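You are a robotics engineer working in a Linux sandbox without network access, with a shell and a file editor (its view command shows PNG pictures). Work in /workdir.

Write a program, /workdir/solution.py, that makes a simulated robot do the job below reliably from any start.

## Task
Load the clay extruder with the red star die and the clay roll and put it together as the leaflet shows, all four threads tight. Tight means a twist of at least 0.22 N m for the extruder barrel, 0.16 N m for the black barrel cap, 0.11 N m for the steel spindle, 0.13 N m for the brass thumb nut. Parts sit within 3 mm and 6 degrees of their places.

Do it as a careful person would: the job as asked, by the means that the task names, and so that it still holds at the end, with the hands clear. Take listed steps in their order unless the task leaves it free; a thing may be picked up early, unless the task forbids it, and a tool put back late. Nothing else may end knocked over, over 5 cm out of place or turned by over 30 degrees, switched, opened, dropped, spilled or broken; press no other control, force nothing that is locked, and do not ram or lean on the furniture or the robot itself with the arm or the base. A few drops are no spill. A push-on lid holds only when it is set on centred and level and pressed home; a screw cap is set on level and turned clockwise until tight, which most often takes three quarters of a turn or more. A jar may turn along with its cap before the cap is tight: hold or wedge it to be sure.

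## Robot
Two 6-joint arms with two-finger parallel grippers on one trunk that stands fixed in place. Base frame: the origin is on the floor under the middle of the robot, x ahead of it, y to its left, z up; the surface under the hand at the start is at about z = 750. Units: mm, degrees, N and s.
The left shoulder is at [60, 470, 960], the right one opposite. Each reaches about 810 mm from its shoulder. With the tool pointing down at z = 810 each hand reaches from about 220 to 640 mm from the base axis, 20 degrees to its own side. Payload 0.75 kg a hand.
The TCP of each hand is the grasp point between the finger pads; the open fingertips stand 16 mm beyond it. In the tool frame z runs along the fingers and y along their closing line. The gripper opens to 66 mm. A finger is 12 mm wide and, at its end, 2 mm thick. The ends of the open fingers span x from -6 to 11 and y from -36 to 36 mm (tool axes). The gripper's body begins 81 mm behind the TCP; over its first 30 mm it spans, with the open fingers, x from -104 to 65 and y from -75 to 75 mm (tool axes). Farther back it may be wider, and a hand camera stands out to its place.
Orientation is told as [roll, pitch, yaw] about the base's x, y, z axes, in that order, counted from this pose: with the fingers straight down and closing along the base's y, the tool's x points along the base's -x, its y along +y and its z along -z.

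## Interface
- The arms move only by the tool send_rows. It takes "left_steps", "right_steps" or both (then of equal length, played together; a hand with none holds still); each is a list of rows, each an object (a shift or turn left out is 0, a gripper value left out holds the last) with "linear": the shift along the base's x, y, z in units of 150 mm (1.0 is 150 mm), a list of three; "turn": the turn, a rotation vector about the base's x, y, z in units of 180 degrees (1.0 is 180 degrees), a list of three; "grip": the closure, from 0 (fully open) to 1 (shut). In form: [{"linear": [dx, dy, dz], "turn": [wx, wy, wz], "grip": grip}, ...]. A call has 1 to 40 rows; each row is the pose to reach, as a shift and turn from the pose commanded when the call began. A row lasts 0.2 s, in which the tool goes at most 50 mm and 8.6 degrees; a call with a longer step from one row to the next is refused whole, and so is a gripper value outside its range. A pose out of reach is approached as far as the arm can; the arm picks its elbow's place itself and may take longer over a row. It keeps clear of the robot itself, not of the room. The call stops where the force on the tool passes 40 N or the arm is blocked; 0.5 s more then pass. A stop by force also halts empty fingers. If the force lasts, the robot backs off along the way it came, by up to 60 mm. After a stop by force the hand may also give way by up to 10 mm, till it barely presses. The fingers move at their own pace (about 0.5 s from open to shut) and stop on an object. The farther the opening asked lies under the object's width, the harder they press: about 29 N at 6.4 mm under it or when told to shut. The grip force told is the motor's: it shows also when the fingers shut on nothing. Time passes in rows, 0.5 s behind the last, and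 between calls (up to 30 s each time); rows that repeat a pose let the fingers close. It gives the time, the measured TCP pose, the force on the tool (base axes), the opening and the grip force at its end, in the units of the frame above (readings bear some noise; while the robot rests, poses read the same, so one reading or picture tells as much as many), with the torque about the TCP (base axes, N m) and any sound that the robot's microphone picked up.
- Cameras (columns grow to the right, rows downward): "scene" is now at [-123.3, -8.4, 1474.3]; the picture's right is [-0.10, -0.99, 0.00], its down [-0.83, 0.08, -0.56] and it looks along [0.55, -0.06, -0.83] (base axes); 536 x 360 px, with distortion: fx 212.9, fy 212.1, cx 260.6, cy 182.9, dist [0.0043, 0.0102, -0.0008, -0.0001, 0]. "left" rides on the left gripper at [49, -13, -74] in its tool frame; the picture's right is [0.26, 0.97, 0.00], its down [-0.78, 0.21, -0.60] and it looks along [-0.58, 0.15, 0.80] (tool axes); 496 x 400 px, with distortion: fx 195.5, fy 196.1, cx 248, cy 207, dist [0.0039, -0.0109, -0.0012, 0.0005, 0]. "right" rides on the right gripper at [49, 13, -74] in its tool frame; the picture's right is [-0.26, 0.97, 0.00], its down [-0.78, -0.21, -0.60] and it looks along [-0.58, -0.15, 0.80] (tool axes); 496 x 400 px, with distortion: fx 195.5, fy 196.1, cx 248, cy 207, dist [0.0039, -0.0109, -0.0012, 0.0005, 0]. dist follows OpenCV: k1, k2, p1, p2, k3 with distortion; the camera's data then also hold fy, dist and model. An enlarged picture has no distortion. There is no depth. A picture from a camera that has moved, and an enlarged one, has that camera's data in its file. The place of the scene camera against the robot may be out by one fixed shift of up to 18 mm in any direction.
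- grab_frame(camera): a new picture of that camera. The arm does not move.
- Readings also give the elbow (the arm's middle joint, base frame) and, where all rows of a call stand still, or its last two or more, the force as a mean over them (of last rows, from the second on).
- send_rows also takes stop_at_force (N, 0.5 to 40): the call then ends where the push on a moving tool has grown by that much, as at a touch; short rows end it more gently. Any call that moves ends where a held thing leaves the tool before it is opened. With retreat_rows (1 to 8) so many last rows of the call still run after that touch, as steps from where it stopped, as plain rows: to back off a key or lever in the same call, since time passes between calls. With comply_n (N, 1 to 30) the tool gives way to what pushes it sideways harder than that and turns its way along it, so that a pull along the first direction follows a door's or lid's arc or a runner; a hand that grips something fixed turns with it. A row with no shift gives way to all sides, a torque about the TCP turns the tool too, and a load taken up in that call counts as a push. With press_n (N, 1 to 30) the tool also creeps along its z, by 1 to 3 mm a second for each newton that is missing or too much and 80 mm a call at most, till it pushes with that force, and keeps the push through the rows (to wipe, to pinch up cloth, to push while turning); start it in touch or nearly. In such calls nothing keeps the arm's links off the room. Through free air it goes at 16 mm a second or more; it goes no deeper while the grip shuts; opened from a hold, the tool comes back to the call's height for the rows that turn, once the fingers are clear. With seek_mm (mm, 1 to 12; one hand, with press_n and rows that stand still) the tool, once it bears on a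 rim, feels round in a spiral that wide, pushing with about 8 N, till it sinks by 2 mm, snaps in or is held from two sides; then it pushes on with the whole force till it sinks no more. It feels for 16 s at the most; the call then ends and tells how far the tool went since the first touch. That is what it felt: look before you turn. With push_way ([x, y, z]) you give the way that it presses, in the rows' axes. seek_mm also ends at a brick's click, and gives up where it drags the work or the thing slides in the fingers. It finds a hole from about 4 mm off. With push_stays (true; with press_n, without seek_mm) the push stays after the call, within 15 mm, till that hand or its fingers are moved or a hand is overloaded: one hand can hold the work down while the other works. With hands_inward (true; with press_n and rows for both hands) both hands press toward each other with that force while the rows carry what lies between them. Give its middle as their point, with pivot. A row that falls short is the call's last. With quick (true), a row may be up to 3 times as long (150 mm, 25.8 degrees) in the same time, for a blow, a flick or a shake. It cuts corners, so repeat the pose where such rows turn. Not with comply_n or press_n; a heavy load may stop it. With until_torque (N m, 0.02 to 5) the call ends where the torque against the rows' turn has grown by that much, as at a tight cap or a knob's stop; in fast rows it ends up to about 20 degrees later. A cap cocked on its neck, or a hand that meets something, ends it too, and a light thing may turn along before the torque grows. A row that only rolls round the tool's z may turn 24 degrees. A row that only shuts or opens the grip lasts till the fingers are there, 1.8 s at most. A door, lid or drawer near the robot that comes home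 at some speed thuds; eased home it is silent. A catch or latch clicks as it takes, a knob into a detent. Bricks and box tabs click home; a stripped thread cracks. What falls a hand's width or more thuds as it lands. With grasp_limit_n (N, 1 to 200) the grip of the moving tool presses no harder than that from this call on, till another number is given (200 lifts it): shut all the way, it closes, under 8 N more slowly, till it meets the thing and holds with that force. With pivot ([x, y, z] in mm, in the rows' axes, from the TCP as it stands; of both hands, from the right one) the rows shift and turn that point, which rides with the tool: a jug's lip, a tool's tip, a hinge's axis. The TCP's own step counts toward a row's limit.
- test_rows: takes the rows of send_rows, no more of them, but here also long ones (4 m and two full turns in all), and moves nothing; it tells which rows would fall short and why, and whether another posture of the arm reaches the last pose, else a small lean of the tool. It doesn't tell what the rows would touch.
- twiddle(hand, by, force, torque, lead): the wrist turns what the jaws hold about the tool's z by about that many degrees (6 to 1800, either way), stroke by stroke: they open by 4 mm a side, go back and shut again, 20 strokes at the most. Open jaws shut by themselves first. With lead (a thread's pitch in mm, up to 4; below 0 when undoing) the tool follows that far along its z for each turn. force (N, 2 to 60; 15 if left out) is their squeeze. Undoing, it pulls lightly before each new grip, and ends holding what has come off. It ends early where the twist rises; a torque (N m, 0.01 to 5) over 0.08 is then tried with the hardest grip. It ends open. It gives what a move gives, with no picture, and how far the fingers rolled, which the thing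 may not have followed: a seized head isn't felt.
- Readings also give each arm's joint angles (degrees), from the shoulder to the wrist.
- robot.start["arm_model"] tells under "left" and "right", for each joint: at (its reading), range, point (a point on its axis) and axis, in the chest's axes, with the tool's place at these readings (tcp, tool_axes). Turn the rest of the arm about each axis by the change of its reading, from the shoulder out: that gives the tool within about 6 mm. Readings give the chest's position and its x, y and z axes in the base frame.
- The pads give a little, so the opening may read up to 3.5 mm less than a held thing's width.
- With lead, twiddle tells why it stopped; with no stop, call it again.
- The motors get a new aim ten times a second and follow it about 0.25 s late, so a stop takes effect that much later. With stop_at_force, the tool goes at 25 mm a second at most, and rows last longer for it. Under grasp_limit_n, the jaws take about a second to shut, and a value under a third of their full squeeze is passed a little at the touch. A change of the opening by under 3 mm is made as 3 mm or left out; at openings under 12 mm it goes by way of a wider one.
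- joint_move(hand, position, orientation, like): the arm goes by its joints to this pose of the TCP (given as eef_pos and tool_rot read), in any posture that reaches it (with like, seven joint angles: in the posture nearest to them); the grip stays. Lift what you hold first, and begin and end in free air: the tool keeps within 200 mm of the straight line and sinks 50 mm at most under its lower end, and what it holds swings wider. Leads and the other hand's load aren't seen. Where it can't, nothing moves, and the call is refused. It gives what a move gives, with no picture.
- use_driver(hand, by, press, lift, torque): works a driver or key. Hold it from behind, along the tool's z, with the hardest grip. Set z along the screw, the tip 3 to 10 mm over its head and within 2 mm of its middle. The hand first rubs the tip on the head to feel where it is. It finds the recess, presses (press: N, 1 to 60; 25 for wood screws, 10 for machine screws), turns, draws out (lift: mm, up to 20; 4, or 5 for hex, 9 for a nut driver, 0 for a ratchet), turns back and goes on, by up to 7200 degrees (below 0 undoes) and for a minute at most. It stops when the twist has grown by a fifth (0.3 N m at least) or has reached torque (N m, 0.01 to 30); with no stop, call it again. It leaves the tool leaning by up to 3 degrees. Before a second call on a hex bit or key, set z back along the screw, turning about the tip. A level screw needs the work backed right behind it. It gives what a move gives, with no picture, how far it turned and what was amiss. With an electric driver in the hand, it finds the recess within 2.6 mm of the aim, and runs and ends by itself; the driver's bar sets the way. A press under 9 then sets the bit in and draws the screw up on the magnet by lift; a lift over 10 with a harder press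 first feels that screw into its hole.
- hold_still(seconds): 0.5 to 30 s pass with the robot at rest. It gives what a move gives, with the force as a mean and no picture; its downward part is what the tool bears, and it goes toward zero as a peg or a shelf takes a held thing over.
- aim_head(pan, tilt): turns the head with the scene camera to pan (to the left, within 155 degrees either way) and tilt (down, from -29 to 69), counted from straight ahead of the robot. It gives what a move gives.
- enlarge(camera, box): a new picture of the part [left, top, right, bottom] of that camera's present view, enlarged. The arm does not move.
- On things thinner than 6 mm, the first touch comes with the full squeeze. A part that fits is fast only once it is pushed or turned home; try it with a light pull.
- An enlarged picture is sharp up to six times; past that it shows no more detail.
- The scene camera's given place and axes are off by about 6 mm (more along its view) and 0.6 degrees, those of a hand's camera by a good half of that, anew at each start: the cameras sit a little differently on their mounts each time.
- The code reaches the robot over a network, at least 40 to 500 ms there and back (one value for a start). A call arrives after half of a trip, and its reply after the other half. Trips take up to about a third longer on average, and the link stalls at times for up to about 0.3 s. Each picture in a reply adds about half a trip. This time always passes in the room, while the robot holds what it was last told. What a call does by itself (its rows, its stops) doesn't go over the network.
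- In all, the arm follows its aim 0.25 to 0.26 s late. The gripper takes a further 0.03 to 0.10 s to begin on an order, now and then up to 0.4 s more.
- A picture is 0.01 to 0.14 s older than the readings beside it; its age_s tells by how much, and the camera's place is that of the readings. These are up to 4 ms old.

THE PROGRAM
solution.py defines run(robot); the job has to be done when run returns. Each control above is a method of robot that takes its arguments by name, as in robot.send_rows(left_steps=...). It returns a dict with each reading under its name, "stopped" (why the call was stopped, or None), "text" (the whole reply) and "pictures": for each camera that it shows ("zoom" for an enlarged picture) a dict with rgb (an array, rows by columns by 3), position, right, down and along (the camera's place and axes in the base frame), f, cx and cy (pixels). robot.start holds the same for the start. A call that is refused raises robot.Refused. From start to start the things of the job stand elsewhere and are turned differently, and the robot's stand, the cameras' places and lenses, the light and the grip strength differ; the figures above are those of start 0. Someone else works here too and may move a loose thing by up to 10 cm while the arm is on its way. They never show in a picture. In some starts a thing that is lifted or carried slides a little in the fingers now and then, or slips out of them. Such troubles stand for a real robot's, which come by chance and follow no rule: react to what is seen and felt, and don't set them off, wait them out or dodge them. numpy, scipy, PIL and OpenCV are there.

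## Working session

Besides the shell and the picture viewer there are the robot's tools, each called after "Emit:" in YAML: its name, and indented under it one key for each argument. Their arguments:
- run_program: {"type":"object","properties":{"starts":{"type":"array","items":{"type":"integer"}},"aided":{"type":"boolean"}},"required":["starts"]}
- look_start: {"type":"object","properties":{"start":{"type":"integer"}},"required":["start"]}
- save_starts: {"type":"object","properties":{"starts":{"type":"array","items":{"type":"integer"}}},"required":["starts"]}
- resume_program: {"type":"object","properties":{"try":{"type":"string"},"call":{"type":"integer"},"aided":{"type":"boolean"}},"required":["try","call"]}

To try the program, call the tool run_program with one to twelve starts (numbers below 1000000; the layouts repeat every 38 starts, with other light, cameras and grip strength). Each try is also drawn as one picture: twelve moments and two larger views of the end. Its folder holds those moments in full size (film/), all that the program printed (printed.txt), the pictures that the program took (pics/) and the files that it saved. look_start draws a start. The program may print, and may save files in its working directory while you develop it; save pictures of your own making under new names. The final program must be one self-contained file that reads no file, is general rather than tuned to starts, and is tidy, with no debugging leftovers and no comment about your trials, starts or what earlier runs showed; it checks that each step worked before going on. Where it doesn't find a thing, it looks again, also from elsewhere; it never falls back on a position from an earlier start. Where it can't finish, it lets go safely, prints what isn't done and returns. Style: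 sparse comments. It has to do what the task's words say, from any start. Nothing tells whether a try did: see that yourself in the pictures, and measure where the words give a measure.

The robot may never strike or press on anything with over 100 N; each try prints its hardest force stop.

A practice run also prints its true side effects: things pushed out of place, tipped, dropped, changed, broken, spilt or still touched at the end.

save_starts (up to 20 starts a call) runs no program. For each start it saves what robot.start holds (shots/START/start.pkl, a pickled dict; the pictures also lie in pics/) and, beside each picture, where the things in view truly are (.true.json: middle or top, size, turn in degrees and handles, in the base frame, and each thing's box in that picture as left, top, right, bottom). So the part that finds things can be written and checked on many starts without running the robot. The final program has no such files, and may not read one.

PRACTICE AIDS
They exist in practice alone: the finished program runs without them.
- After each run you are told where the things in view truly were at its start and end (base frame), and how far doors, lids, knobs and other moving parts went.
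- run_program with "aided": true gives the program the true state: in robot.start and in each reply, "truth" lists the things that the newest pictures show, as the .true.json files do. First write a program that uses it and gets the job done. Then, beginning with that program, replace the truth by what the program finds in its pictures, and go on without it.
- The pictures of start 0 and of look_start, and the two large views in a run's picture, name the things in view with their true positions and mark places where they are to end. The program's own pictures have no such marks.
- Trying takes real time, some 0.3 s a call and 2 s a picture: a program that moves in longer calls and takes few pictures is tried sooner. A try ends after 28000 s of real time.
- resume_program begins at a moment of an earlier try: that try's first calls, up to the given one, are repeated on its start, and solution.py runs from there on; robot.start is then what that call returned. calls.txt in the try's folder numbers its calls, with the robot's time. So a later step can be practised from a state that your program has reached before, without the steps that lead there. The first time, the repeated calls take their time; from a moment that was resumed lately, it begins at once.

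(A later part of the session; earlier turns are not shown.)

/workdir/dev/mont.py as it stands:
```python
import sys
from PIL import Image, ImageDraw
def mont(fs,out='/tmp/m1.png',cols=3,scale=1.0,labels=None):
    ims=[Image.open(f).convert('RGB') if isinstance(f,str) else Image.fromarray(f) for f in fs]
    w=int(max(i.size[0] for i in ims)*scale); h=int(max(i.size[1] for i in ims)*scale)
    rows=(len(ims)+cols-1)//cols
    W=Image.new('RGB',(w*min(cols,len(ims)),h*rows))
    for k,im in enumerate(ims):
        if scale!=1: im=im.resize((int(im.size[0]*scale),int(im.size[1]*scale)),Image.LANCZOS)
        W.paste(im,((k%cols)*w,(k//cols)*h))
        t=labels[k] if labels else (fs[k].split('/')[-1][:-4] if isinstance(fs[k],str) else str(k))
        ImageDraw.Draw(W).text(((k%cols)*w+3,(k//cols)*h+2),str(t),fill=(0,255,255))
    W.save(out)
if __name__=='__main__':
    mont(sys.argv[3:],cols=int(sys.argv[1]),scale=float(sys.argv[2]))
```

```bash
cd /workdir/dev; cat src/80_job.py
```

```text
# ---------------------------------------------------------------- the job

class Step:
    """Heights are those of the part's foot over the stand's: where it enters, is let go and ends."""

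    def __init__(self, kind, host, focus, entry, rest, seat, turns=0, torque=0.0, twists=()):
        self.kind, self.host, self.focus = kind, host, block_corners(*focus)
        self.entry, self.rest, self.seat = entry, rest, seat
        self.turns, self.torque, self.twists = turns, torque, twists
        self.period = 90 if kind is HANDLE else kind.period


LEANS = (0, -15, 15, -28, -40, -52, -62, -75, -90)
STEPS = [Step(DIE, STAND, (-22, 22, -22, 22, 0, 19), 74, 66, 66),
         Step(BARREL, DIE, (-20, 20, -20, 20, 65, 93), 84, 68, 62.2, 3, 0.22, grips(52, 13, 7, LEANS)),
         Step(CLAY, BARREL, (-15, 15, -15, 15, 50, 57), 154, 115, 84),
         Step(PISTON, BARREL, (-15, 15, -15, 15, 10, 25), 154, 141.5, 140),
         Step(CAP, BARREL, (-25, 25, -25, 25, 18, 41), 154, 149, 143, 3, 0.16, grips(48, 18, 9, LEANS)),
         Step(SPINDLE, CAP, (-16, 16, -16, 16, 36, 73), 183, 170.6, 164.6, 4, 0.11, grips(30, 43, 6, LEANS)),
         Step(HANDLE, SPINDLE, (-56, 56, -12, 12, 0, 13), 236.5, 213.5, 213.5),
         Step(NUT, SPINDLE, (-14, 14, -14, 14, 0, 14), 236.5, 231, 225, 6, 0.13, grips(27, 7.5, 5, LEANS)),
         Step(SLIDE, STAND, (-56, 56, -28, 28, 0, 17), 21, 12, 12)]
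FOCUS = {STAND: block_corners(-35, 35, -30, 30, 55, 76), **{step.kind: step.focus for step in STEPS}}
RAILS = block_corners(-62, 62, -62, 62, 0, 22)
SLIDE_END = pose((0, -12, 0), (0, 0, 90))
SQUARE = Kind("spindle", Shape([(14.9, 37, 49), (2.9, 59, 72)], [(-5, 5, -5, 5, 49, 59)]), "grey", [])


def groping(count, height):
    """Moves (x, y, z, twist) for a part caught at that height: a hop to the next spot of a spiral, and a rub there."""
    x, y = 1.05 * np.sqrt(count - 1) * np.array([np.cos(2.4 * count), np.sin(2.4 * count)])
    hop = [(x, y, height + z, 0) for z in (4, 4, 2, 0, -2)] if count > 1 else []
    turns = np.linspace(0, 2 * np.pi, 17)[1:]
    sway = 2.5 * np.sqrt(np.abs(np.sin(turns / 2)))
    return hop + [(x + r * np.cos(1.5 * a), y + r * np.sin(1.5 * a), max(height - 4.5, -4), min(3 + count, 6) * np.sin(2 * a))
                  for r, a in zip(sway, turns)]


class Job(Hands):
    def __init__(self, robot):
        super().__init__(robot)
        self.square = self.to_turn = 0.0
        self.free_torques, self.tried = [], []

    def goal(self, kind, height):
        return self.room.places[STAND] @ shift(z=height) @ (SLIDE_END if kind is SLIDE else spin(2, self.square))

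    def turned(self, tools, angle):
        centre = self.room.places[STAND][:3, 3]
        return pose(centre) @ spin(2, angle) @ pose(-centre) @ tools

    # ------------------------------------------------------------ planning

    def placings(self, arm, grip, step):
        """How the arm can bring a part in this grip to its place, or None."""
        solids = self.room.obstacles(arm, [step.kind], parked=True)
        places = self.goal(step.kind, step.rest) @ spin(2, np.arange(0, 360, step.period or 6))
        tools = places @ grip.tool
        if step.kind is SLIDE:
            ways = ((-82, 28), (-82, 8), (-40, 8), (0, 0)), ((-100, 26), (-100, 14), (-50, 14), (0, 0))
            paths = np.array([[place @ shift(x, 0, z) @ grip.tool for x, z in way] for place, way in zip(places, ways)])
            return self.stance(arm, grip, np.concatenate([paths, raised_by(tools, 8, 30)[:, None]], 1), solids, (0, 5))
        paths = np.stack([shift(z=step.entry - step.rest + 18) @ tools, tools, raised_by(tools, 20, 40)], 1)
        twisting = awkwardness(arm.postures(self.turned(tools, -45))).min(-1) if step.turns else 0.0
        return self.stance(arm, grip, paths, solids, 0.5 * np.minimum(twisting, 4))

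    def ways_to_pick(self, place, choices):
        """(cost, stance) for each of the choices (cost, arm, grip) that can take a thing there, best first."""
        ways = [(cost, self.pickings(arm, grip, place)) for cost, arm, grip in choices]
        return sorted([(cost + stance.cost, stance) for cost, stance in ways if stance], key=first)

    def plan(self, step):
        """How to take the part, and where to put it down first if it cannot go straight to its place."""
        kind, place = step.kind, self.room.places[step.kind]
        anyhow = [(grip.cost + self.tried.count((arm, grip)), arm, grip) for arm in self.arms for grip in kind.grips]
        placings = [(cost, self.placings(arm, grip, step)) for cost, arm, grip in anyhow]
        finals = sorted([(cost + 2 * s.cost, s.arm, s.grip) for cost, s in placings if s], key=first)
        if not finals:
            raise Trouble(f"neither hand can put the {kind.name} in its place")
        best = min([(cost, stance, None) for cost, stance in self.ways_to_pick(place, finals)],
                   key=first, default=(np.inf, None, None))
        firsts = self.ways_to_pick(place, anyhow)[:8] if best[0] > finals[0][0] + 9 else []
        for extra, between in self.restings(kind) if firsts else ():
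            downs = self.ways_to_pick(between, [(cost + extra + 4, s.arm, s.grip) for cost, s in firsts])
            if downs and downs[0][0] + finals[0][0] + 1 < best[0]:
                cost, down = downs[0]
                nexts = self.ways_to_pick(between, finals[:6])
                cost += nexts[0][0] if nexts else 60
                if cost < best[0]:
                    best = (cost, next(s for _, s in firsts if (s.arm, s.grip) == (down.arm, down.grip)), down)
        if best[1] is None:
            raise Trouble(f"neither hand can take the {kind.name}")
        note("plan", kind, best[0], finals[0][0], best[1].arm.name, best[1].grip.pitch, best[1].grip.tool[:3, 3], best[2] and best[2].tools[-1][:3, 3])
        return best[1:]

    def strokes(self, step):
        """The arm and grip with the longest easy stroke: a stance whose poses run clockwise."""
        best = None
        for arm, grip in itertools.product(self.arms, step.twists):
            solids = self.room.obstacles(arm, [step.kind], parked=True)
            tools = self.goal(step.kind, step.seat) @ spin(2, -np.arange(0, 360, 5)) @ grip.tool
            high = shift(z=step.rest - step.seat) @ tools
            for q, upper, away in zip(*(arm.postures(T).swapaxes(0, 1) for T in (tools, high, raised_by(high, 20, 40)))):
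                cost = np.maximum.reduce([awkwardness(q), awkwardness(upper), awkwardness(away)])
                cost[~(np.abs(np.roll(q, -1, 0) - q).max(1) < 14)] = np.inf
                good = np.isfinite(cost)
                if good.any():
                    cost[good] += np.where(self.room.arm_gaps(arm, q[good], grip.opening, solids) > 0.5, 0, np.inf)
                for count in (25, 19, 15, 11, 8, 6):
                    runs = (np.arange(72)[:, None] + np.arange(count)) % 72
                    total = cost[runs].max(1) + grip.cost / 2 + 45 / count + self.tried.count((arm, grip))
                    if total.min() < (np.inf if best is None else best.cost):
                        run = runs[total.argmin()]
                        best = Stance(arm, grip, total.min(), tools[run], q[run])
        if best is None:
            raise Trouble(f"neither hand can turn the {step.kind.name}")
        note("strokes", best.arm.name, best.grip.pitch, best.cost, 5 * len(best.tools) - 5, best.joints[0], best.joints[-1])
        return best

    # ------------------------------------------------------------ looking at the assembly

    def find_axis(self, arm, kind, near):
        """Looks at a part of the assembly and moves the whole to where that is seen."""
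        self.viewpoint(arm, kind, FOCUS[kind], near)
        place, middle = self.room.places[kind], FOCUS[kind].mean(0)
        support, seen = self.look(arm, kind, [place], 7, (0.2, 0.2, 2, 4, 4, 0.5), FOCUS[kind])
        if support < 0.42:
            raise Trouble(f"the {kind.name} is not where it should be")
        self.move_assembly(shift(*(carry(seen, middle) - carry(place, middle))[:2]))

    def find_rails(self, arm, near):
        self.viewpoint(arm, STAND, RAILS, near)
        stand = self.room.places[STAND]
        guesses = [stand @ spin(2, yaw) for yaw in (0, -2, 2, -4, 4)]
        support, seen = self.look(arm, STAND, guesses, 7, (0.2, 0.2, 3, 4, 4, 0.5), RAILS)
        if support < 0.4:
            raise Trouble("the stand's rails are not to be seen")
        self.move_assembly(seen @ inv(stand))

    def find_square(self, arm):
        place = self.room.places[SQUARE] = self.room.places.pop(SPINDLE)
        guesses = [place @ spin(2, wrap(yaw, 90)) for yaw in range(0, 90, 5)]
        try:
            support, seen = self.look(arm, SQUARE, guesses, 2, (0.2, 0.2, 8, 1, 1, 1))
        finally:
            self.room.places[SPINDLE] = self.room.places.pop(SQUARE)
        if support > 0.42:
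            self.square += wrap(heading((inv(self.goal(SPINDLE, 0)) @ seen)[:3, 0]), 90)
            self.room.places[SPINDLE] = seen

    def clay_shows(self):
        """Whether the scene camera sees the clay's colour down the barrel."""
        for arm in self.arms:
            self.park(arm)
        mouth = carry(self.room.places[BARREL], plane_grid((10, 10), 1.0, 92.0))
        view = self.head.close_up(mouth.reshape(-1, 3))
        _, red, yellow = tones(view.sample(view.project(mouth)))
        note("clay", np.mean((red > 0.25) & (red > yellow)))
        return np.mean((red > 0.25) & (red > yellow)) > 0.12

    def check_not_fallen(self, kind):
        """Searches the board for a part that should be in its place; one found there is loose again."""
        score, place = self.survey().find(kind)
        note("fallen?", kind, score)
        if score > 0.6:
            self.built.remove(kind)
            self.room.places[kind] = place
            raise Trouble(f"the {kind.name} did not stay in its place")

    def inspect(self, arm, step):
        """Checks that a part just let go is in its place."""
        kind, place = step.kind, self.room.places[step.kind]
        guesses = [place @ spin(2, yaw) for yaw in ((0, -3, 3, -6, 6, -9, 9) if kind.period else (0,))]
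        spread = (1, 1, 3, 3, 3, 0.8)
        support, seen = (float(self.clay_shows()), place) if kind is CLAY else self.look(arm, kind, guesses, 6, spread, step.focus)
        if kind is not CLAY and (support < 0.6 or kind.period):
            if kind is SLIDE:
                self.find_rails(arm, arm.joints)
            else:
                self.find_axis(arm, CAP if kind is HANDLE else step.host, arm.joints)
            guesses = self.room.places[kind] @ inv(place) @ guesses
            support, seen = self.look(arm, kind, list(guesses), 6, spread, step.focus)
        off = (inv(self.room.places[kind]) @ seen)[:3, 3]
        note("inspect", support, off, truth(self, kind))
        if kind is HANDLE and (support < 0.6 or norm(off) > 3):
            support, seen = max((support - 0.1 * norm(off), seen), self.look(arm, kind, list(guesses @ shift(z=10)), 2, spread), key=first)
            off = (inv(self.room.places[kind]) @ seen)[:3, 3]
            note("perched?", support, off)
        if support > 0.6 and (kind is HANDLE and off[2] > 7 or kind is SLIDE and norm(off) > 2.4):
            self.built.remove(kind)
            self.room.places[kind], self.perched = seen, kind
            raise Trouble(f"the {kind.name} is not seated")
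        if support < 0.45:
            self.check_not_fallen(kind)
            print(f"The {kind.name} was put in, but cannot be made out in its place, nor anywhere else.")

    # ------------------------------------------------------------ putting in

    def fetch(self, step):
        """Takes the part in a grip in which it can go in, by way of the board if need be; gives the arm."""
        for _ in range(4):
            self.survey()
            if step.kind not in self.room.places:
                self.seek(step.kind)
            taking, down = self.plan(step)
            self.tried.append((taking.arm, taking.grip))
            if down is None and step.kind is SLIDE:
                self.find_rails(taking.arm, self.placings(taking.arm, taking.grip, step).joints[0])
            self.pick(taking)
            if down is None:
                return taking.arm
            self.put_down(down)
        raise Trouble(f"no good grip on the {step.kind.name} was found")

    def bring(self, arm, step):
        """Takes the held part to just before its place; gives the tool's poses on the way in."""
        stance = self.placings(arm, arm.held, step)
        if stance is None:
            raise Trouble(f"the {step.kind.name} cannot be put in place as it is held")
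        note("placing", stance.cost, stance.joints[1])
        way = inv(self.goal(step.kind, 0)) @ stance.tools @ inv(arm.held.tool)
        if step.kind is not SLIDE:
            self.find_axis(arm, step.host, stance.joints[0])
        if step.kind is HANDLE:
            self.find_square(arm)
        self.go(arm, arm.posture_near(self.goal(step.kind, 0) @ way[0] @ arm.held.tool, stance.joints[0]))
        self.check_hold(arm)
        return self.goal(step.kind, 0) @ way[:-1] @ arm.held.tool

    def insert(self, arm, tool, depth):
        """Lowers the held part by `depth` to the tool's pose and works it in where it catches; gives that pose as felt."""
        foot = inv(arm.held.tool)[:3, 3]

        def off():
            return carry(arm.tool, foot) - carry(tool, foot)

        for above, stride in ((8, 6), (4, 3)):
            if off()[2] > depth + above + 1:
                arm.line(nudged(tool, (0, 0, depth + above)), stride)
        arm.settle(nudged(tool, (0, 0, depth + 2.5)), 0.9, foot)
        note("over", off(), turn_between(tool, arm.tool))
        catches, lowest = 0, off()[2]
        while lowest > 1.2 and catches < (2 if lowest < 2.5 else 4 if lowest < 4 else 16):
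            if catches:
                moves = groping(catches, lowest)
            else:
                moves = [(0, 0, z, 0) for z in np.linspace(lowest, max(lowest - 7, -3), 4)[1:]]
            poses = [nudged(tool, move[:3], move[3] * UP, carry(tool, foot)) for move in moves]
            arm.follow([arm.line_path(T, arm.joints, 99)[-1] for T in poses])
            note("down", catches, off(), turn_between(tool, arm.tool), arm.reading("force"))
            if off()[2] > max(lowest - 1.5, 1.2):
                catches += 1
                continue
            lowest = off()[2]
            if catches:
                tool = nudged(tool, off() * [0.8, 0.8, 0], turn_between(tool, arm.tool) * UP, carry(tool, foot))
            catches = 0
        return tool

    def push_slide(self, arm, way):
        """Takes the slide in just over the rails, sets it down short of the stop and pushes it home."""
        onward = self.room.places[STAND][:3, 1]
        short, lift = nudged(way[-1], -3.5 * onward), way[1][2, 3] - way[-1][2, 3]
        arm.line(way[1], 6)
        arm.settle(way[1], 1.5, inv(arm.held.tool)[:3, 3], 0.5)
        arm.line(way[2], 8)
        arm.settle(way[2], 2.0, inv(arm.held.tool)[:3, 3], 0.5)
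        arm.line(nudged(short, (0, 0, lift)), 8)
        tool = self.insert(arm, short, lift - 3.5)
        aside = np.cross(onward, UP)
        wiggle = [nudged(tool, 7.5 * share * onward + 2 * np.sin(4 * np.pi * share) * aside - 2 * UP)
                  for share in np.linspace(0, 1, 17)[1:]]
        arm.follow([arm.line_path(T, arm.joints, 99)[-1] for T in wiggle + wiggle[-1:]])
        note("slide", (inv(self.room.places[STAND]) @ arm.carried)[:3, 3], arm.reading("force"))
        return way[-1]

    def put_in(self, arm, step):
        kind = step.kind
        for _ in range(3):
            way = self.bring(arm, step)
            tool = self.push_slide(arm, way) if kind is SLIDE else self.insert(arm, way[-1], step.entry - step.rest)
            goal = tool @ inv(arm.held.tool)
            arm.relax()
            self.measure_hold(arm)
            off = inv(goal) @ arm.carried
            note("rest", off[:3, 3], angle_between(off[:3, 2], UP), truth(self, kind))
            if (off[2, 3] < np.clip(0.4 * (step.entry - step.rest), 3.5, 6) and angle_between(off[:3, 2], UP) < 11
                    and arm.held.fits(arm.width)):
                break
            for T in way[-2::-1]:
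                arm.line(T, 8)
        else:
            raise Trouble(f"the {kind.name} does not go in")
        width, arm.held = arm.width + 9 if kind is PISTON else arm.held.opening, None
        self.room.places[kind] = goal @ shift(z=0 if step.turns else step.seat - step.rest)
        self.built.append(kind)
        if step.turns:
            self.start_thread(arm, step)
        self.let_go(arm, width)
        self.inspect(arm, step)

    # ------------------------------------------------------------ screwing

    def swing_path(self, arm, q, tool, start, end):
        """Postures for the tool turned about the assembly's axis, as far as the arm can follow."""
        path = []
        for T in self.turned(tool, np.linspace(start, end, int(abs(end - start) / 7.6) + 2)[1:]):
            last, q = q, arm.posture_near(T, q)
            if not (np.isfinite(awkwardness(q)) and np.abs(q - last).max() < 30):
                break
            path.append(q)
        return path or [arm.joints]

    def start_thread(self, arm, step):
        """Turns the part a little in the grip that brought it, as far as there is room."""
        before = arm.tool
        path = [arm.joints] + self.swing_path(arm, arm.joints, shift(z=-2) @ before, 0, -75)
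        gaps = self.room.arm_gaps(arm, path, arm.width + 16, self.room.obstacles(arm, self.built))
        arm.follow(path[:np.r_[gaps < min(gaps[0] - 1, 4), True].argmax()])
        self.to_turn, self.free_torques = 360 * step.turns + turn_between(before, arm.tool)[2], []

    def thread_height(self, step):
        return step.seat + (step.rest - step.seat) * max(self.to_turn, 0) / (360 * step.turns)

    def screw(self, step):
        """Long strokes while the thread is known to run free, then short steps till the twist is felt."""
        kind, stance = step.kind, self.strokes(step)
        arm, grip, span = stance.arm, stance.grip, 5.0 * (len(stance.tools) - 1)
        self.tried.append((arm, grip))
        self.make_way(arm)
        arm.grip(grip.opening)
        start = inv(self.goal(kind, step.seat)) @ stance.tools[0]
        self.room.places[kind] = self.goal(kind, self.thread_height(step))
        self.find_axis(arm, kind, stance.joints[0])
        tool = self.room.places[kind] @ start
        self.go(arm, arm.line_path(raised_by(tool, 20, 40), stance.joints[0], 99)[-1])
        arm.line(raised_by(tool, 3, 3), 8)
        arm.settle(tool, 2.0, upright=0.6)
        angle, lift, felt = 0.0, 0.0, [0.0, 0.0]
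        while self.to_turn > -25 or not self.tight(step, felt):
            if self.to_turn < -500:
                self.to_turn = 0.0
                raise Trouble(f"the {kind.name} does not get tight")
            turn = min(self.to_turn - 20, span) if self.to_turn > 40 and felt[-1] < step.torque else 10.0
            path = []
            if angle == 0 or angle + turn > span:
                tool = self.goal(kind, self.thread_height(step) + lift) @ start
                path = self.swing_path(arm, arm.joints, tool, -angle, 0)
                path, angle = [grip.opening] + path + path[-1:] + [0], 0.0
            turning = self.swing_path(arm, path[-2] if path else arm.joints, shift(z=-1.5) @ tool, -angle, -angle - turn)
            arm.follow(path + turning + 2 * turning[-1:])
            if not grip.fits(arm.width):
                raise Trouble(f"the {kind.name} is not between the fingers")
            angle, self.to_turn = angle + turn, self.to_turn - turn
            if path:
                lift = np.clip(lift - 0.4 * (arm.tool - self.goal(kind, self.thread_height(step)) @ start)[2, 3], -5, 5)
            torque = arm.reading("ft_torque")[2]
            felt.append(torque - np.median(self.free_torques) if len(self.free_torques) > 2 else 0.0)
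            if felt[-1] < 0.4 * step.torque + 0.03:
                self.free_torques.append(torque)
            note("stroke", self.to_turn, arm.width, torque, felt[-1], (arm.tool - self.turned(self.goal(kind, self.thread_height(step)) @ start, -angle))[:3, 3], truth(self, kind, arm.name) if self.to_turn < 25 else "")
        arm.grip(grip.opening)
        self.let_go(arm, grip.opening)
        self.to_turn, self.room.places[kind] = 0.0, self.goal(kind, step.seat)
        if kind is SPINDLE:
            self.find_axis(arm, kind, arm.joints)
            self.find_square(arm)

    @staticmethod
    def tight(step, felt):
        """Whether the last torques, less the arm's own friction, show a tight thread."""
        needed = step.torque
        return (felt[-1] > 2 * needed + 0.08 or (min(felt[-2:]) > 0.7 * needed and max(felt[-2:]) > 1.2 * needed + 0.05)
                or (len(felt) > 12 and np.mean(felt[-10:]) > 0.6 * needed and max(felt[-10:]) > needed + 0.03))

    def finish(self, step):
        """Does a step, anew after each mishap."""
        def attempt(again):
            if again:
                self.free_hands()
            if step.kind in self.built:
                self.check_not_fallen(step.kind)
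            else:
                self.put_in(self.fetch(step), step)
            if step.turns:
                self.screw(step)

        self.tried = []
        retrying(attempt, range(9))


def run(robot):
    job, to_do = Job(robot), list(STEPS)
    try:
        job.get_ready()
        while to_do:
            job.finish(to_do[0])
            del to_do[0]
        print("The extruder is loaded and put together.")
    except Trouble as trouble:
        print(f"Stopped, because {trouble}. Not done: {', '.join(step.kind.name for step in to_do)}.")
    if job.room is not None:
        with contextlib.suppress(Trouble):
            retrying(lambda _: job.free_hands(), range(3))
```

```bash
cd /workdir/dev; cat hooks.py dev.py t15.py build.py rl.py; cat last.sh pic.sh par.sh ed.py; ls /workdir/runs | tail -20; ls /workdir/runs/034_start0 | head -30; du -sh /workdir/runs; df -h /workdir
```

```text
import pickle, time, os
np.set_printoptions(precision=2,suppress=True,linewidth=200)
_LOG=open('log.txt','w')
def log(*a):
    print(*[round(x,2) if isinstance(x,float) else x for x in a],file=_LOG,flush=True)
_call=Link.call
def _c(self,name,**k):
    self.count=getattr(self,'count',0)+1
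    r=_call(self,name,**k)
    if 'truth' in r:
        self.truth=getattr(self,'truth',{t['name']:t for t in self.robot.start.get('truth',[])}); self.truth.update({t['name']:t for t in r['truth']})
    if r.get('stopped') or name in('twiddle',): log('   #',self.count,name,'stopped:',r.get('stopped'))
    extra=[l for l in r['text'].split('\n') if not l.startswith(('left_','right_','chest','head','time_s','taken')) and 'times;' not in l and 'stops so far' not in l and not l.startswith('stopped') and 'joints allow' not in l]
    if extra: log('   #',self.count,name,extra)
    return r
Link.call=_c
def _gs(self):
    d=dict(self.__dict__); d.pop('robot'); d['state']={k:v for k,v in d['state'].items() if k!='pictures'}; return d
Link.__getstate__=_gs
class _P(pickle.Pickler):
    def persistent_id(self,o):
        if isinstance(o,(Kind,Solid)): return next((n for n,v in globals().items() if v is o and n.isupper()),None)
        return o.__name__ if isinstance(o,type) and globals().get(o.__name__) is o else None
    def reducer_override(self,o):
        t=type(o)
        if not isinstance(o,(type,tuple)) and globals().get(t.__name__) is t and t.__module__==__name__:
            st=o.__getstate__(); return (object.__new__,(t,),st)
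        return NotImplemented
def dump(o,n):
    with open(n,'wb') as f: _P(f).dump(o)
def load(n):
    u=type('U',(pickle.Unpickler,),{'persistent_load':lambda s,i:globals()[i]})(open(n,'rb')); return u.load()
def resume(robot,f):
    st=load(f); link=st[0]; link.robot=robot; link.state.update(robot.start); link.count=getattr(link,'count',0)
    return st
def truth_pose(link,board,name):
    b=link.truth['extruder ware board']; t=link.truth[name]
    W=board.frame@inv(pose([b['centre'][0],b['centre'][1],760],(0,0,b['yaw']+90)))
    return W@pose(t['centre'],(0,0,t['yaw']))
def overlay(view,items,scale=1,screens=()):
    im=cv2.resize(view.rgb,None,fx=scale,fy=scale,interpolation=cv2.INTER_CUBIC)
    for k,(shape,T) in enumerate(items):
        uv=drawn(shape,T,view,screens)[1]
        for p in (uv+.5)*scale-.5: cv2.circle(im,(int(p[0]*16),int(p[1]*16)),18,[(0,255,255),(255,0,255),(0,255,0)][k%3],-1,cv2.LINE_AA,4)
    return im
NAMES={STAND:'extruder stand',DIE:'red star die',BARREL:'extruder barrel',CLAY:'red clay roll',PISTON:'brass piston',CAP:'black barrel cap',SPINDLE:'steel spindle',HANDLE:'orange handle bar',NUT:'brass thumb nut',SLIDE:'white catch slide',BLUE_DIE:'blue round die',YELLOW_DIE:'yellow square die'}
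JOB=[None]; PICS=[0]; _SV=[]
def true_place(link,board,kind):
    t=link.truth[NAMES[kind]]; T=truth_pose(link,board,NAMES[kind])
    if kind is SLIDE: T=T@spin(2,90)
    tilt=t.get('tilt',0)
    if tilt>60: T=T@spin(1,-tilt if kind is SPINDLE else tilt)
    return T@pose(-kind.shape.middle)
def truth(h,kind,cam='scene'):
    if not h.link.robot.start.get('truth'): return ''
    h.link.truth.pop(NAMES[kind],None); h.link.shoot(cam); t=h.link.truth.get(NAMES[kind]); s=h.link.truth['extruder stand']
    return 'unseen' if t is None else f"T({t['centre'][0]-s['centre'][0]:.0f},{t['centre'][1]-s['centre'][1]:.0f}) z{t['foot_top_z'][0]-760:.0f}-{t['foot_top_z'][1]-760:.0f} yaw{t['yaw']:.0f} tilt{t['tilt']}"
def note(*a):
    h=JOB[0]
    if a[0]=='survey':
        k,sc,T=a[1:]; d=''
        if T is not None and NAMES[k] in getattr(h.link,'truth',{}):
            e=norm((carry(T,k.shape.middle)-carry(true_place(h.link,h.board,k),k.shape.middle))); d=f'[{e:.0f}]' if e>4 else ''
        _SV.append(f"{k.name.split()[-1][:3]}{sc:.2f}{d}"); return
    if _SV: log('survey',*_SV); _SV.clear()
    log(f"{getattr(h.link,'count',0)}|{h.link.state['time_s']:.0f}" if h else '',*[x.name if isinstance(x,Kind) else x for x in a])
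def snap(view,items,tag,screens=()):
    cv2.imwrite(f'v{PICS[0]:03d}_{tag}.jpg',overlay(view,items,screens=screens)[...,::-1]); PICS[0]+=1
_look=Hands.look
def _l(self,arm,kind,guesses,*a,**k):
    sh=arm.close_up; got=[]
    arm.close_up=lambda *p,**q:(got.append(sh(*p,**q)),got[-1])[1]
    try: s,T=_look(self,arm,kind,guesses,*a,**k)
    finally: del arm.close_up
    note('look',f'v{PICS[0]}',kind,round(s,2),turn_between(guesses[0],T).round(1),(carry(T,kind.shape.middle)-carry(guesses[0],kind.shape.middle)).round(1))
    if got and got[0] is not None:
        sc=self.screens(arm,[kind]); snap(got[0],[(kind.shape,T)],kind.name.split()[-1],sc)
        v=copy.copy(got[0]); [v.__dict__.pop(n,None) for n in ('shading','fields')]; dump((v,sc,kind,guesses,a,k,s,T),f'v{PICS[0]-1:03d}.pkl')
    return s,T
Hands.look=_l
_Sinit=Survey.__init__
def _si(self,room,view,wood):
    _Sinit(self,room,view,wood); cv2.imwrite(f'v{PICS[0]:03d}_survey.jpg',view.rgb[...,::-1]); dump((copy.copy(view).__dict__.__class__({k:v for k,v in view.__dict__.items() if k not in('shading','fields')}),wood,room.frame,list(room.fixed),dict(room.places),list(JOB[0].built) if JOB[0] else [],getattr(JOB[0].link,'truth',None) if JOB[0] else None),f's{PICS[0]:03d}.pkl'); PICS[0]+=1
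Survey.__init__=_si
def save(h,name): dump((h.link,h),name+'.pkl'); note('SAVED',name)
def cont(robot,f):
    h=resume(robot,'/workdir/runs/'+f+'.pkl')[1]; JOB[0]=h; return h
import traceback
_note=note
def note(*a):
    if a[0]=='TROUBLE': a=a+('/'.join(f"{f.name}" for f in traceback.extract_tb(a[1].__traceback__)[2:]),type(a[1]).__name__)
    _note(*a)
_init,_finish,_ready=Job.__init__,Job.finish,Job.get_ready
def _i(self,robot): JOB[0]=self; _init(self,robot)
def _f(self,step): _finish(self,step); save(self,step.kind.name.split()[-1])
def _g(self): _ready(self); save(self,'start')
Job.__init__,Job.finish,Job.get_ready=_i,_f,_g
_run=run
def run(robot):
    _run(robot); h=JOB[0]; note('END',*[truth(h,s.kind) for s in STEPS])
import sys,glob,os,re
d=os.path.dirname(os.path.abspath(__file__))
src=''.join(open(f).read() for f in sorted(glob.glob(d+'/src/*.py')))
if sys.argv[1:]==['--final']:
    src=re.sub(r'(?m)^ *note\(.*\n','',src); assert 'note(' not in src and 'truth' not in src
else:
    src+=''.join('\n'+open(d+'/'+f).read() for f in sys.argv[1:])
compile(src,'solution.py','exec')
open(d+'/../solution.py','w').write(src)
exec(open('/workdir/dev/dv.py').read()); exec(open('/workdir/dev/dev.py').read())
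import glob
def relook(f):
    d=load(f); v,sc,kind,guesses,a,k,s,T=d[:8]
    span,spread=a[:2]; across=k.get('across',UP)
    found=[T for _,T in search(kind.shape,guesses,v,sc,span,0.6,across=across)[:3]]
    fits=[fit_shape(kind.shape,G,v,sc,spread,(2.5,1.5,.8,.4)) for G in found+guesses[:1]]
    return d,fits
if __name__=='__main__':
    fs=[]
    for n in sys.argv[2:]:
        d,fits=relook(f'/workdir/runs/{sys.argv[1]}/v{int(n):03d}.pkl'); v,sc,kind,guesses,a,k,s,T=d[:8]; s2,T2=max(fits,key=first); m=kind.shape.middle
        print(n,kind.name,'old',round(s,2),'new',np.round([f[0] for f in fits],2),turn_between(guesses[0],T2).round(1),(carry(T2,m)-carry(guesses[0],m)).round(1))
        cv2.imwrite(f'/tmp/r{n}.jpg',overlay(v,[(kind.shape,T2),(kind.shape,guesses[0])],screens=sc)[...,::-1]); fs.append(f'/tmp/r{n}.jpg')
    os.system('python3 /workdir/dev/mont.py 4 0.7 '+' '.join(fs))
#!/bin/bash
# last.sh RUN [grep pattern] ; A,B = call range
cd /workdir/runs; d=$1; awk -F'|' -v a=${A:-0} -v b=${B:-99999} '{ if ($1 ~ /^[0-9]+$/) c=$1+0; if (c>=a && c<=b) print }' $d/log.txt | grep -E "${2:-.}" | grep -vE "${X:-settle|cal (left|right)|lift|shut|SAVED}" | sed 's/ \+/ /g; s/\[ /[/g; s/ \]/]/g; s/\(\.[0-9]\)[0-9]\([] ]\)/\1\2/g' | cut -c1-${W:-150} | tail -n +${F:-1} | head -${N:-100}
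#!/bin/bash
# pic.sh RUNPREFIX n1 n2 ...
cd /workdir/runs; d=$(ls -d $1* | tail -1); shift; f=""; for n in "$@"; do f="$f $(ls $d/v$(printf %03d $n)_*.jpg)"; done; python3 ../dev/mont.py ${C:-3} ${S:-0.8} $f
#!/bin/bash
export OMP_NUM_THREADS=1 OPENBLAS_NUM_THREADS=1
(python3 $1 "$2" 0 > /tmp/b0.txt 2>&1 &  python3 $1 "$2" 1 > /tmp/b1.txt 2>&1; wait); cat /tmp/b0.txt /tmp/b1.txt | sort -n
def edit(p,*pairs):
    p='/workdir/dev/src/'+p; s=open(p).read()
    for a,b in pairs:
        if isinstance(a,tuple):
            i=s.index(a[0]); j=s.index(a[1],i) if a[1] else len(s); s=s[:i]+b+s[j:]
        else:
            assert s.count(a)==1,(p,a,s.count(a)); s=s.replace(a,b)
    open(p,'w').write(s)
032_start6
032_start8
033_start0
033_start1
033_start11
033_start2
033_start6
033_start8
034_start0
034_start1
034_start11
034_start12
034_start16
034_start2
034_start3
034_start4
034_start5
034_start6
034_start7
034_start8
bar.pkl
barrel.pkl
calls.txt
cap.pkl
die.pkl
film
film.png
log.txt
nut.pkl
pics
piston.pkl
printed.txt
roll.pkl
s000.pkl
s001.pkl
s014.pkl
s020.pkl
s027.pkl
s029.pkl
s032.pkl
s040.pkl
s046.pkl
s056.pkl
s064.pkl
s072.pkl
s076.pkl
s087.pkl
s095.pkl
s099.pkl
s102.pkl
7.4G	/workdir/runs
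Filesystem      Size  Used Avail Use% Mounted on
/dev/vda        252G  8.8G   73G  11% /
```

View /workdir/start0/pics/000_scene.png

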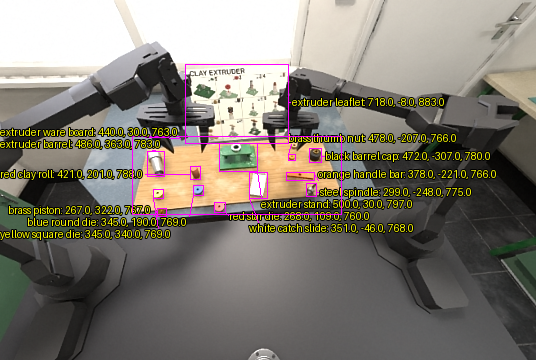

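```bash
cd /workdir/runs; ls 034_start1/film; python3 -c "
from PIL import Image
im=Image.open('034_start1/film.png'); print(im.size)"; for s in 0 1 2 3 4 8 11 12; do echo "== $s"; tail -1 034_start$s/log.txt | cut -c1-600; cat 034_start$s/printed.txt; done; cat /workdir/shots/0/pics/*scene.true.json 2>/dev/null | head -c 3000
```

```text
00_0s.png
01_81s.png
02_166s.png
03_358s.png
04_532s.png
05_703s.png
06_918s.png
07_1101s.png
08_1316s.png
09_1323s.png
10_1323s.png
11_1323s.png
(1280, 1000)
== 0
1165|1841 END T(0,0) z66-84 yaw95 tilt0 T(0,0) z62-155 yaw-38 tilt0 T(-1,0) z84-140 yaw141 tilt0 unseen T(0,0) z143-183 yaw155 tilt0 T(0,0) z165-236 yaw-85 tilt0 T(0,0) z213-225 yaw-170 tilt0 T(0,0) z225-238 yaw80 tilt0 T(-15,2) z12-28 yaw85 tilt0
The extruder is loaded and put together.
== 1
855|1322 END unseen T(0,0) z62-155 yaw113 tilt0 T(0,1) z84-140 yaw-50 tilt0 T(0,0) z140-164 yaw-171 tilt0 T(0,0) z143-183 yaw-86 tilt0 T(0,0) z165-236 yaw-180 tilt0 T(0,-1) z213-225 yaw-1 tilt0 T(0,0) z225-238 yaw166 tilt0 T(-14,-2) z12-28 yaw90 tilt0
The handle bar was put in, but cannot be made out in its place, nor anywhere else.
The extruder is loaded and put together.
== 2
750|1182 END T(0,0) z66-84 yaw160 tilt0 T(0,0) z62-155 yaw51 tilt0 T(0,-1) z84-140 yaw-68 tilt0 T(0,0) z140-164 yaw3 tilt0 T(0,0) z143-183 yaw29 tilt0 T(0,0) z165-236 yaw-150 tilt0 T(0,0) z213-225 yaw27 tilt0 T(0,0) z225-238 yaw-32 tilt0 T(-14,2) z12-28 yaw-91 tilt0
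The extruder is loaded and put together.
== 3
875|1512 END unseen T(0,0) z62-155 yaw128 tilt0 T(1,0) z84-140 yaw-146 tilt0 unseen T(0,0) z143-183 yaw-107 tilt0 T(0,0) z165-236 yaw-121 tilt0 T(0,0) z213-225 yaw-30 tilt0 T(0,0) z225-238 yaw82 tilt0 T(-15,-1) z12-28 yaw91 tilt0
The extruder is loaded and put together.
== 4
1105|2078 END unseen T(0,0) z62-155 yaw141 tilt0 unseen unseen T(0,0) z143-183 yaw168 tilt0 T(0,0) z165-236 yaw-171 tilt0 T(0,0) z213-225 yaw-176 tilt0 T(0,0) z225-238 yaw-77 tilt0 T(-19,-1) z12-28 yaw-90 tilt0
The extruder is loaded and put together.
== 8
967|1660 END unseen T(0,0) z62-155 yaw105 tilt0 unseen unseen T(0,0) z143-183 yaw168 tilt0 T(0,0) z165-236 yaw-145 tilt0 T(0,0) z213-225 yaw-57 tilt0 T(0,0) z225-238 yaw56 tilt0 T(-14,-1) z12-28 yaw90 tilt0
The extruder is loaded and put together.
== 11
799|1355 END T(-1,0) z66-84 yaw-39 tilt0 T(0,0) z62-155 yaw-150 tilt0 T(0,0) z84-140 yaw57 tilt0 T(0,-1) z140-164 yaw-87 tilt0 T(0,0) z143-183 yaw-123 tilt0 T(0,0) z165-236 yaw-145 tilt0 T(0,0) z213-225 yaw-143 tilt0 T(0,0) z225-238 yaw-35 tilt0 T(-2,15) z12-28 yaw12 tilt0
The extruder is loaded and put together.
== 12
1008|1710 END unseen T(0,0) z62-155 yaw-36 tilt0 unseen unseen T(0,0) z143-183 yaw171 tilt0 T(0,0) z165-236 yaw-123 tilt0 T(0,0) z213-225 yaw150 tilt0 T(0,0) z225-238 yaw-39 tilt0 T(-14,-4) z12-28 yaw-76 tilt0
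The extruder is loaded and put together.
{"time_s": 0.0, "things": [{"name": "extruder stand", "centre": [500.0, 30.0, 797.0], "size": [160.0, 120.0, 74.0], "yaw": -90.0, "tilt": 0, "foot_top_z": [760.0, 834.0], "box": [219, 143, 257, 171]}, {"name": "red star die", "centre": [268.0, 109.0, 760.0], "size": [37.0, 37.0, 18.0], "yaw": 124.0, "tilt": 6, "foot_top_z": [748.0, 771.0], "box": [214, 202, 225, 212]}, {"name": "red clay roll", "centre": [421.0, 201.0, 788.0], "size": [28.0, 28.0, 56.0], "yaw": 33.0, "tilt": 0, "foot_top_z": [760.0, 816.0], "box": [190, 166, 200, 179]}, {"name": "brass piston", "centre": [267.0, 322.0, 767.0], "size": [29.0, 29.0, 24.0], "yaw": -178.0, "tilt": 27, "foot_top_z": [749.0, 784.0], "box": [157, 208, 166, 216]}, {"name": "orange handle bar", "centre": [378.0, -221.0, 766.0], "size": [110.0, 22.0, 12.0], "yaw": 76.0, "tilt": 0, "foot_top_z": [760.0, 772.0], "box": [286, 172, 314, 180]}, {"name": "white catch slide", "centre": [351.0, -46.0, 768.0], "size": [54.0, 110.0, 16.0], "yaw": -105.0, "tilt": 0, "foot_top_z": [760.0, 776.0], "box": [249, 172, 267, 198]}, {"name": "extruder barrel", "centre": [486.0, 363.0, 783.0], "size": [52.0, 52.0, 92.0], "yaw": -162.0, "tilt": 97, "foot_top_z": [752.0, 815.0], "box": [147, 151, 164, 176]}, {"name": "black barrel cap", "centre": [472.0, -307.0, 780.0], "size": [48.0, 48.0, 40.0], "yaw": -117.0, "tilt": 0, "foot_top_z": [760.0, 800.0], "box": [309, 148, 321, 162]}, {"name": "steel spindle", "centre": [299.0, -248.0, 775.0], "size": [30.0, 30.0, 72.0], "yaw": 30.0, "tilt": 90, "foot_top_z": [760.0, 790.0], "box": [306, 183, 316, 196]}, {"name": "brass thumb nut", "centre": [478.0, -207.0, 766.0], "size": [27.0, 27.0, 13.0], "yaw": -12.0, "tilt": 0, "foot_top_z": [760.0, 773.0], "box": [288, 154,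 295, 160]}, {"name": "extruder ware board", "centre": [440.0, 30.0, 763.0], "size": [800.0, 320.0, 26.0], "yaw": -90.0, "tilt": 0, "foot_top_z": [750.0, 776.0], "box": [132, 136, 341, 214]}, {"name": "blue round die", "centre": [345.0, 190.0, 769.0], "size": [37.0, 37.0, 18.0], "yaw": -90.0, "tilt": 0, "foot_top_z": [760.0, 778.0], "box": [193, 185, 203, 195]}, {"name": "yellow square die", "centre": [345.0, 340.0, 769.0], "size": [37.0, 37.0, 18.0], "yaw": -90.0, "tilt": 0, "foot_top_z": [760.0, 778.0], "box": [153, 189, 163, 198]}, {"name": "extruder leaflet", "centre": [718.0, -8.0, 883.0], "size": [420.0, 193.0, 265.0], "yaw": -89.0, "tilt": 0, "foot_top_z": [750.0, 1015.0], "box": [185, 64, 288, 143]}]}
```

View /workdir/runs/034_start1/film.png

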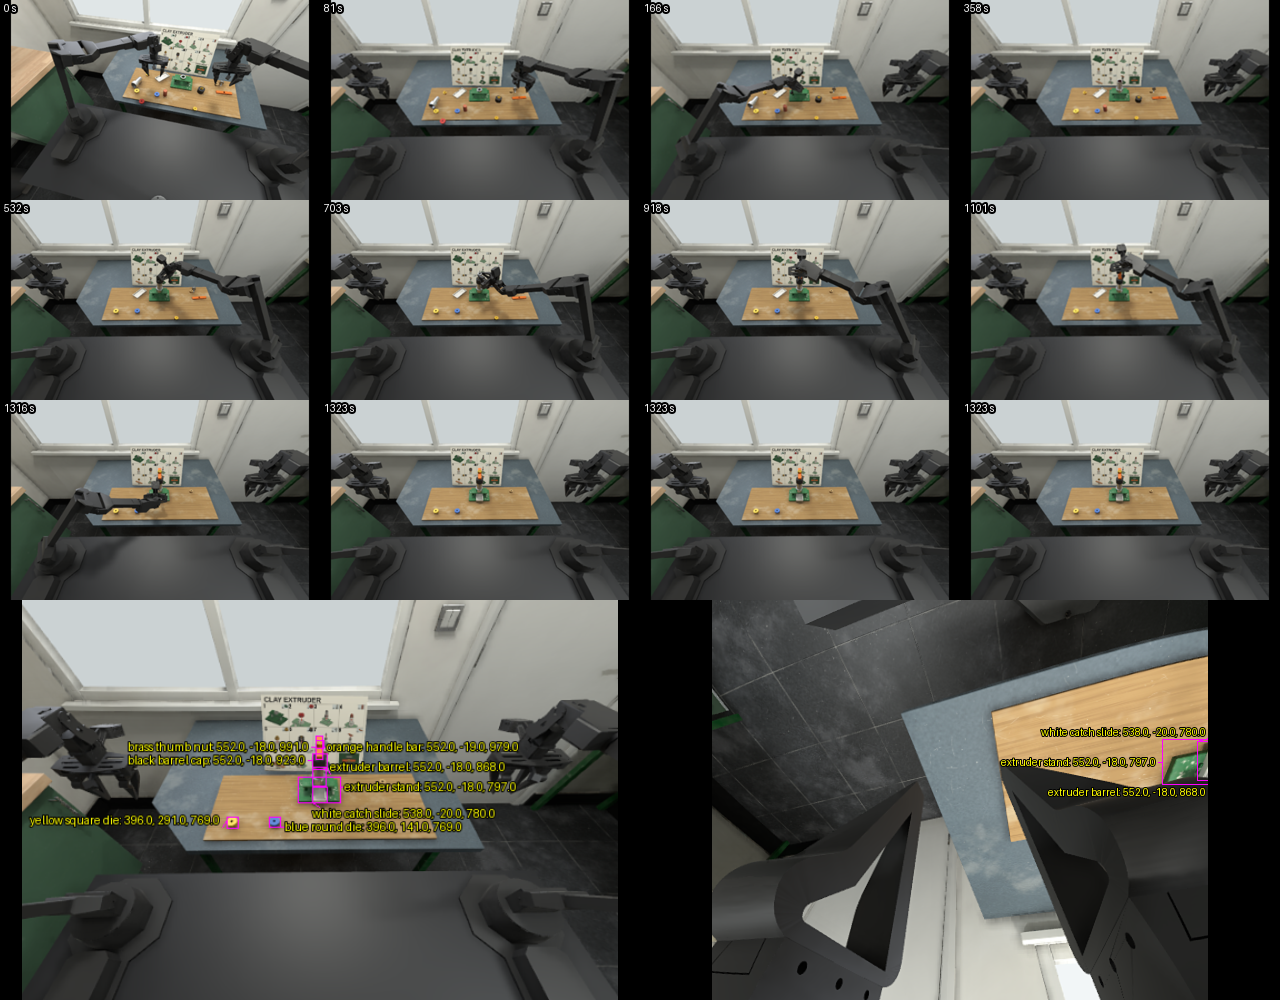

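```bash
cd /workdir/dev; for s in 1 2 8; do echo "== $s"; ./last.sh 034_start$s | tail -0; A=$(grep -n "plan catch slide" ../runs/034_start$s/log.txt | head -1 | sed 's/^[0-9]*://; s/|.*//') ./last.sh 034_start$s; done; ls /workdir/*.png /workdir/dev/*.png /tmp/leaf* 2>/dev/null
```

```text
== 1
792|1257 plan catch slide 12.3 4.6 left -52 [-53.4 0. 21.7] None
796|1264 look v75 stand 0.6 [0. 0.1 -0.3] [-0.4 1. -0.3]
801|1270 look v76 catch slide 0.7 [-0.2 -0.1 0.2] [2.6 1.7 -0.3]
811|1282 look v77 catch slide 0.7 [0.1 -0.6 -0.9] [-1. -1. 0.2]
811|1282 placing 3.8 [68.6 53.2 70.1 -63.8 54.3 107.3]
821|1292 look v78 catch slide 0.8 [-0.6 -0.6 0.5] [0.3 0.3 0.4]
825|1298 over [0.2 -0.4 7.3] [-0.3 0.2 -0.0]
826|1299 down 0 [0.0 -0.0 1.0] [-0.3 0.3 0.1] [-2.7 5.6 3.5]
827|1303 slide [1.6 -13.8 9.7] [-17.8 22.8 8.6]
830|1305 look v79 catch slide 0.8 [0.3 -1.5 0.4] [-1. -0.1 1.2]
831|1305 rest [-2.8 -1.2 -0.9] 0.9 T(-14,-2) z12-28 yaw90 tilt0
836|1311 look v80 catch slide 0.6 [-0.3 0.6 0.] [-1.5 -1.1 -0.5]
839|1314 look v81 stand 0.6 [0. -0. 2.6] [-0.8 -0.7 -0.1]
841|1315 look v82 catch slide 0.7 [0.3 0.2 -2.4] [-0.5 -0.2 -0.5]
842|1315 inspect 0.7 [-0.5 -0.1 -0.5] T(-14,-2) z12-28 yaw90 tilt0
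855|1322 END unseen T(0,0) z62-155 yaw113 tilt0 T(0,1) z84-140 yaw-50 tilt0 T(0,0) z140-164 yaw-171 tilt0 T(0,0) z143-183 yaw-86 tilt0 T(0,0) z165-236
== 2
684|1110 plan catch slide 7.6 4.8 right -40 [-51.8 0. 22.9] None
688|1118 look v68 stand 0.7 [0.1 -0.1 -0.2] [0.2 1.1 0.2]
693|1125 look v69 catch slide 0.7 [-0. 0.5 -0.1] [0.3 0.8 -0.]
703|1136 look v70 catch slide 0.7 [0.1 0.1 -0.4] [0.2 2.1 1.1]
703|1136 placing 1.7 [67.6 36.2 98.2 -56.3 44.8 109.0]
711|1144 look v71 catch slide 0.8 [-0.2 0.1 -0.1] [1.2 0.5 -0.8]
719|1155 over [0.2 -0.6 6.9] [0.0 0.1 0.3]
720|1156 down 0 [0.7 0.0 0.6] [0.1 -0.1 0.0] [-3.4 -6.9 3.8]
721|1160 slide [-1.2 -11.3 12.1] [1.4 7.2 -4.3]
724|1162 look v72 catch slide 0.8 [0.2 0.1 0.1] [-0.2 -0.2 -0.]
725|1162 rest [0.4 0.9 0.2] 0.2 T(-14,2) z12-29 yaw-90 tilt0
730|1168 look v73 catch slide 0.6 [-0.1 0.1 -0.1] [-0.7 1.2 -0.1]
733|1172 look v74 stand 0.6 [0.1 0. 0.6] [-0.7 -0.5 -0.4]
735|1173 look v75 catch slide 0.5 [-0.1 0.4 -1.] [0.9 0.7 -0.3]
736|1173 inspect 0.5 [0.8 0.7 -0.3] T(-14,2) z12-28 yaw-91 tilt0
750|1182 END T(0,0) z66-84 yaw160 tilt0 T(0,0) z62-155 yaw51 tilt0 T(0,-1) z84-140 yaw-68 tilt0 T(0,0) z140-164 yaw3 tilt0 T(0,0) z143-183 yaw29 tilt0
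== 8
870|1541 plan catch slide 12.8 4.9 right 0 [-0. 0. 20.] [355. -10. 780.]
874|1551 look v88 catch slide 0.8 [0.1 -0.1 0.1] [0.6 -0.5 -0.3]
885|1564 look v89 catch slide 0.8 [0.4 0.4 -0.2] [0.7 1.2 0.1]
888|1567 look v90 catch slide 0.8 [0.2 0.5 -0.2] [1.9 -0.7 0.2]
survey sta0.7 die1.2 sli1.1 die1.09
902|1578 plan catch slide 7.1 4.9 left -40 [-51.8 0. 22.9] None
905|1586 look v92 stand 0.6 [-0. 0.1 0.1] [-0.3 0.8 0.2]
910|1595 look v93 catch slide 0.6 [-0.4 1. -0.4] [1.1 -1.9 -1.2]
923|1611 look v94 catch slide 0.6 [-0.5 0.3 -1.7] [-0.3 -1.9 1.]
923|1611 placing 1.7 [61.1 36.9 95.3 -54.9 43.1 102.8]
931|1623 look v95 catch slide 0.7 [0. 0.2 0.1] [-0. -0.3 -0.2]
936|1631 over [-0.0 0.3 6.3] [0.0 -0.1 0.0]
937|1632 down 0 [2.4 -1.4 2.8] [-0.7 -0.4 0.1] [-2.2 2.6 3.]
938|1634 down 0 [0.9 -0.8 -0.1] [-0.3 -0.3 0.0] [-3.2 5. 2.9]
939|1638 slide [1.3 -10.7 11.4] [-13. 14.8 7.8]
942|1640 look v96 catch slide 0.7 [0.2 0. 0.4] [-0.6 0.3 0.3]
943|1640 rest [0.5 -0.8 0.3] 0.3 T(-14,-1) z12-29 yaw90 tilt0
948|1647 look v97 catch slide 0.6 [0. -0.1 0.6] [-0.6 -1.5 0.1]
951|1651 look v98 stand 0.6 [-0. -0. 0.2] [0.4 0.5 -0.5]
953|1652 look v99 catch slide 0.6 [-0.2 -0.3 0.3] [-0.1 -0.5 -0.3]
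954|1652 inspect 0.6 [-0.1 -0.4 -0.2] T(-14,-1) z12-28 yaw90 tilt0
967|1660 END unseen T(0,0) z62-155 yaw105 tilt0 unseen unseen T(0,0) z143-183 yaw168 tilt0 T(0,0) z165-236 yaw-145 tilt0 T(0,0) z213-225 yaw-57 tilt0 
```

```bash
cd /workdir/dev; python3 mont.py 3 1.0 ../runs/034_start2/v068_*.jpg ../runs/034_start2/v072_*.jpg ../runs/034_start2/v073_*.jpg ../runs/034_start2/v074_*.jpg ../runs/034_start8/v096_*.jpg ../runs/034_start8/v098_*.jpg; ls ../runs/00*/ | head -50
```

```text
../runs/002_start0/:
calls.txt
film
film.png
pics
printed.txt
solution.py

../runs/003_start0/:
calls.txt
film
film.png
pics
printed.txt
solution.py

../runs/004_start0/:
calls.txt
film
film.png
log.pkl
pics
printed.txt
solution.py

../runs/005_start0/:
calls.txt
film
film.png
loc.pkl
log.pkl
pics
printed.txt
solution.py

../runs/005_start6/:
calls.txt
film
film.png
loc.pkl
log.pkl
pics
printed.txt
solution.py

../runs/006_start0/:
calls.txt
film
film.png
log.pkl
```

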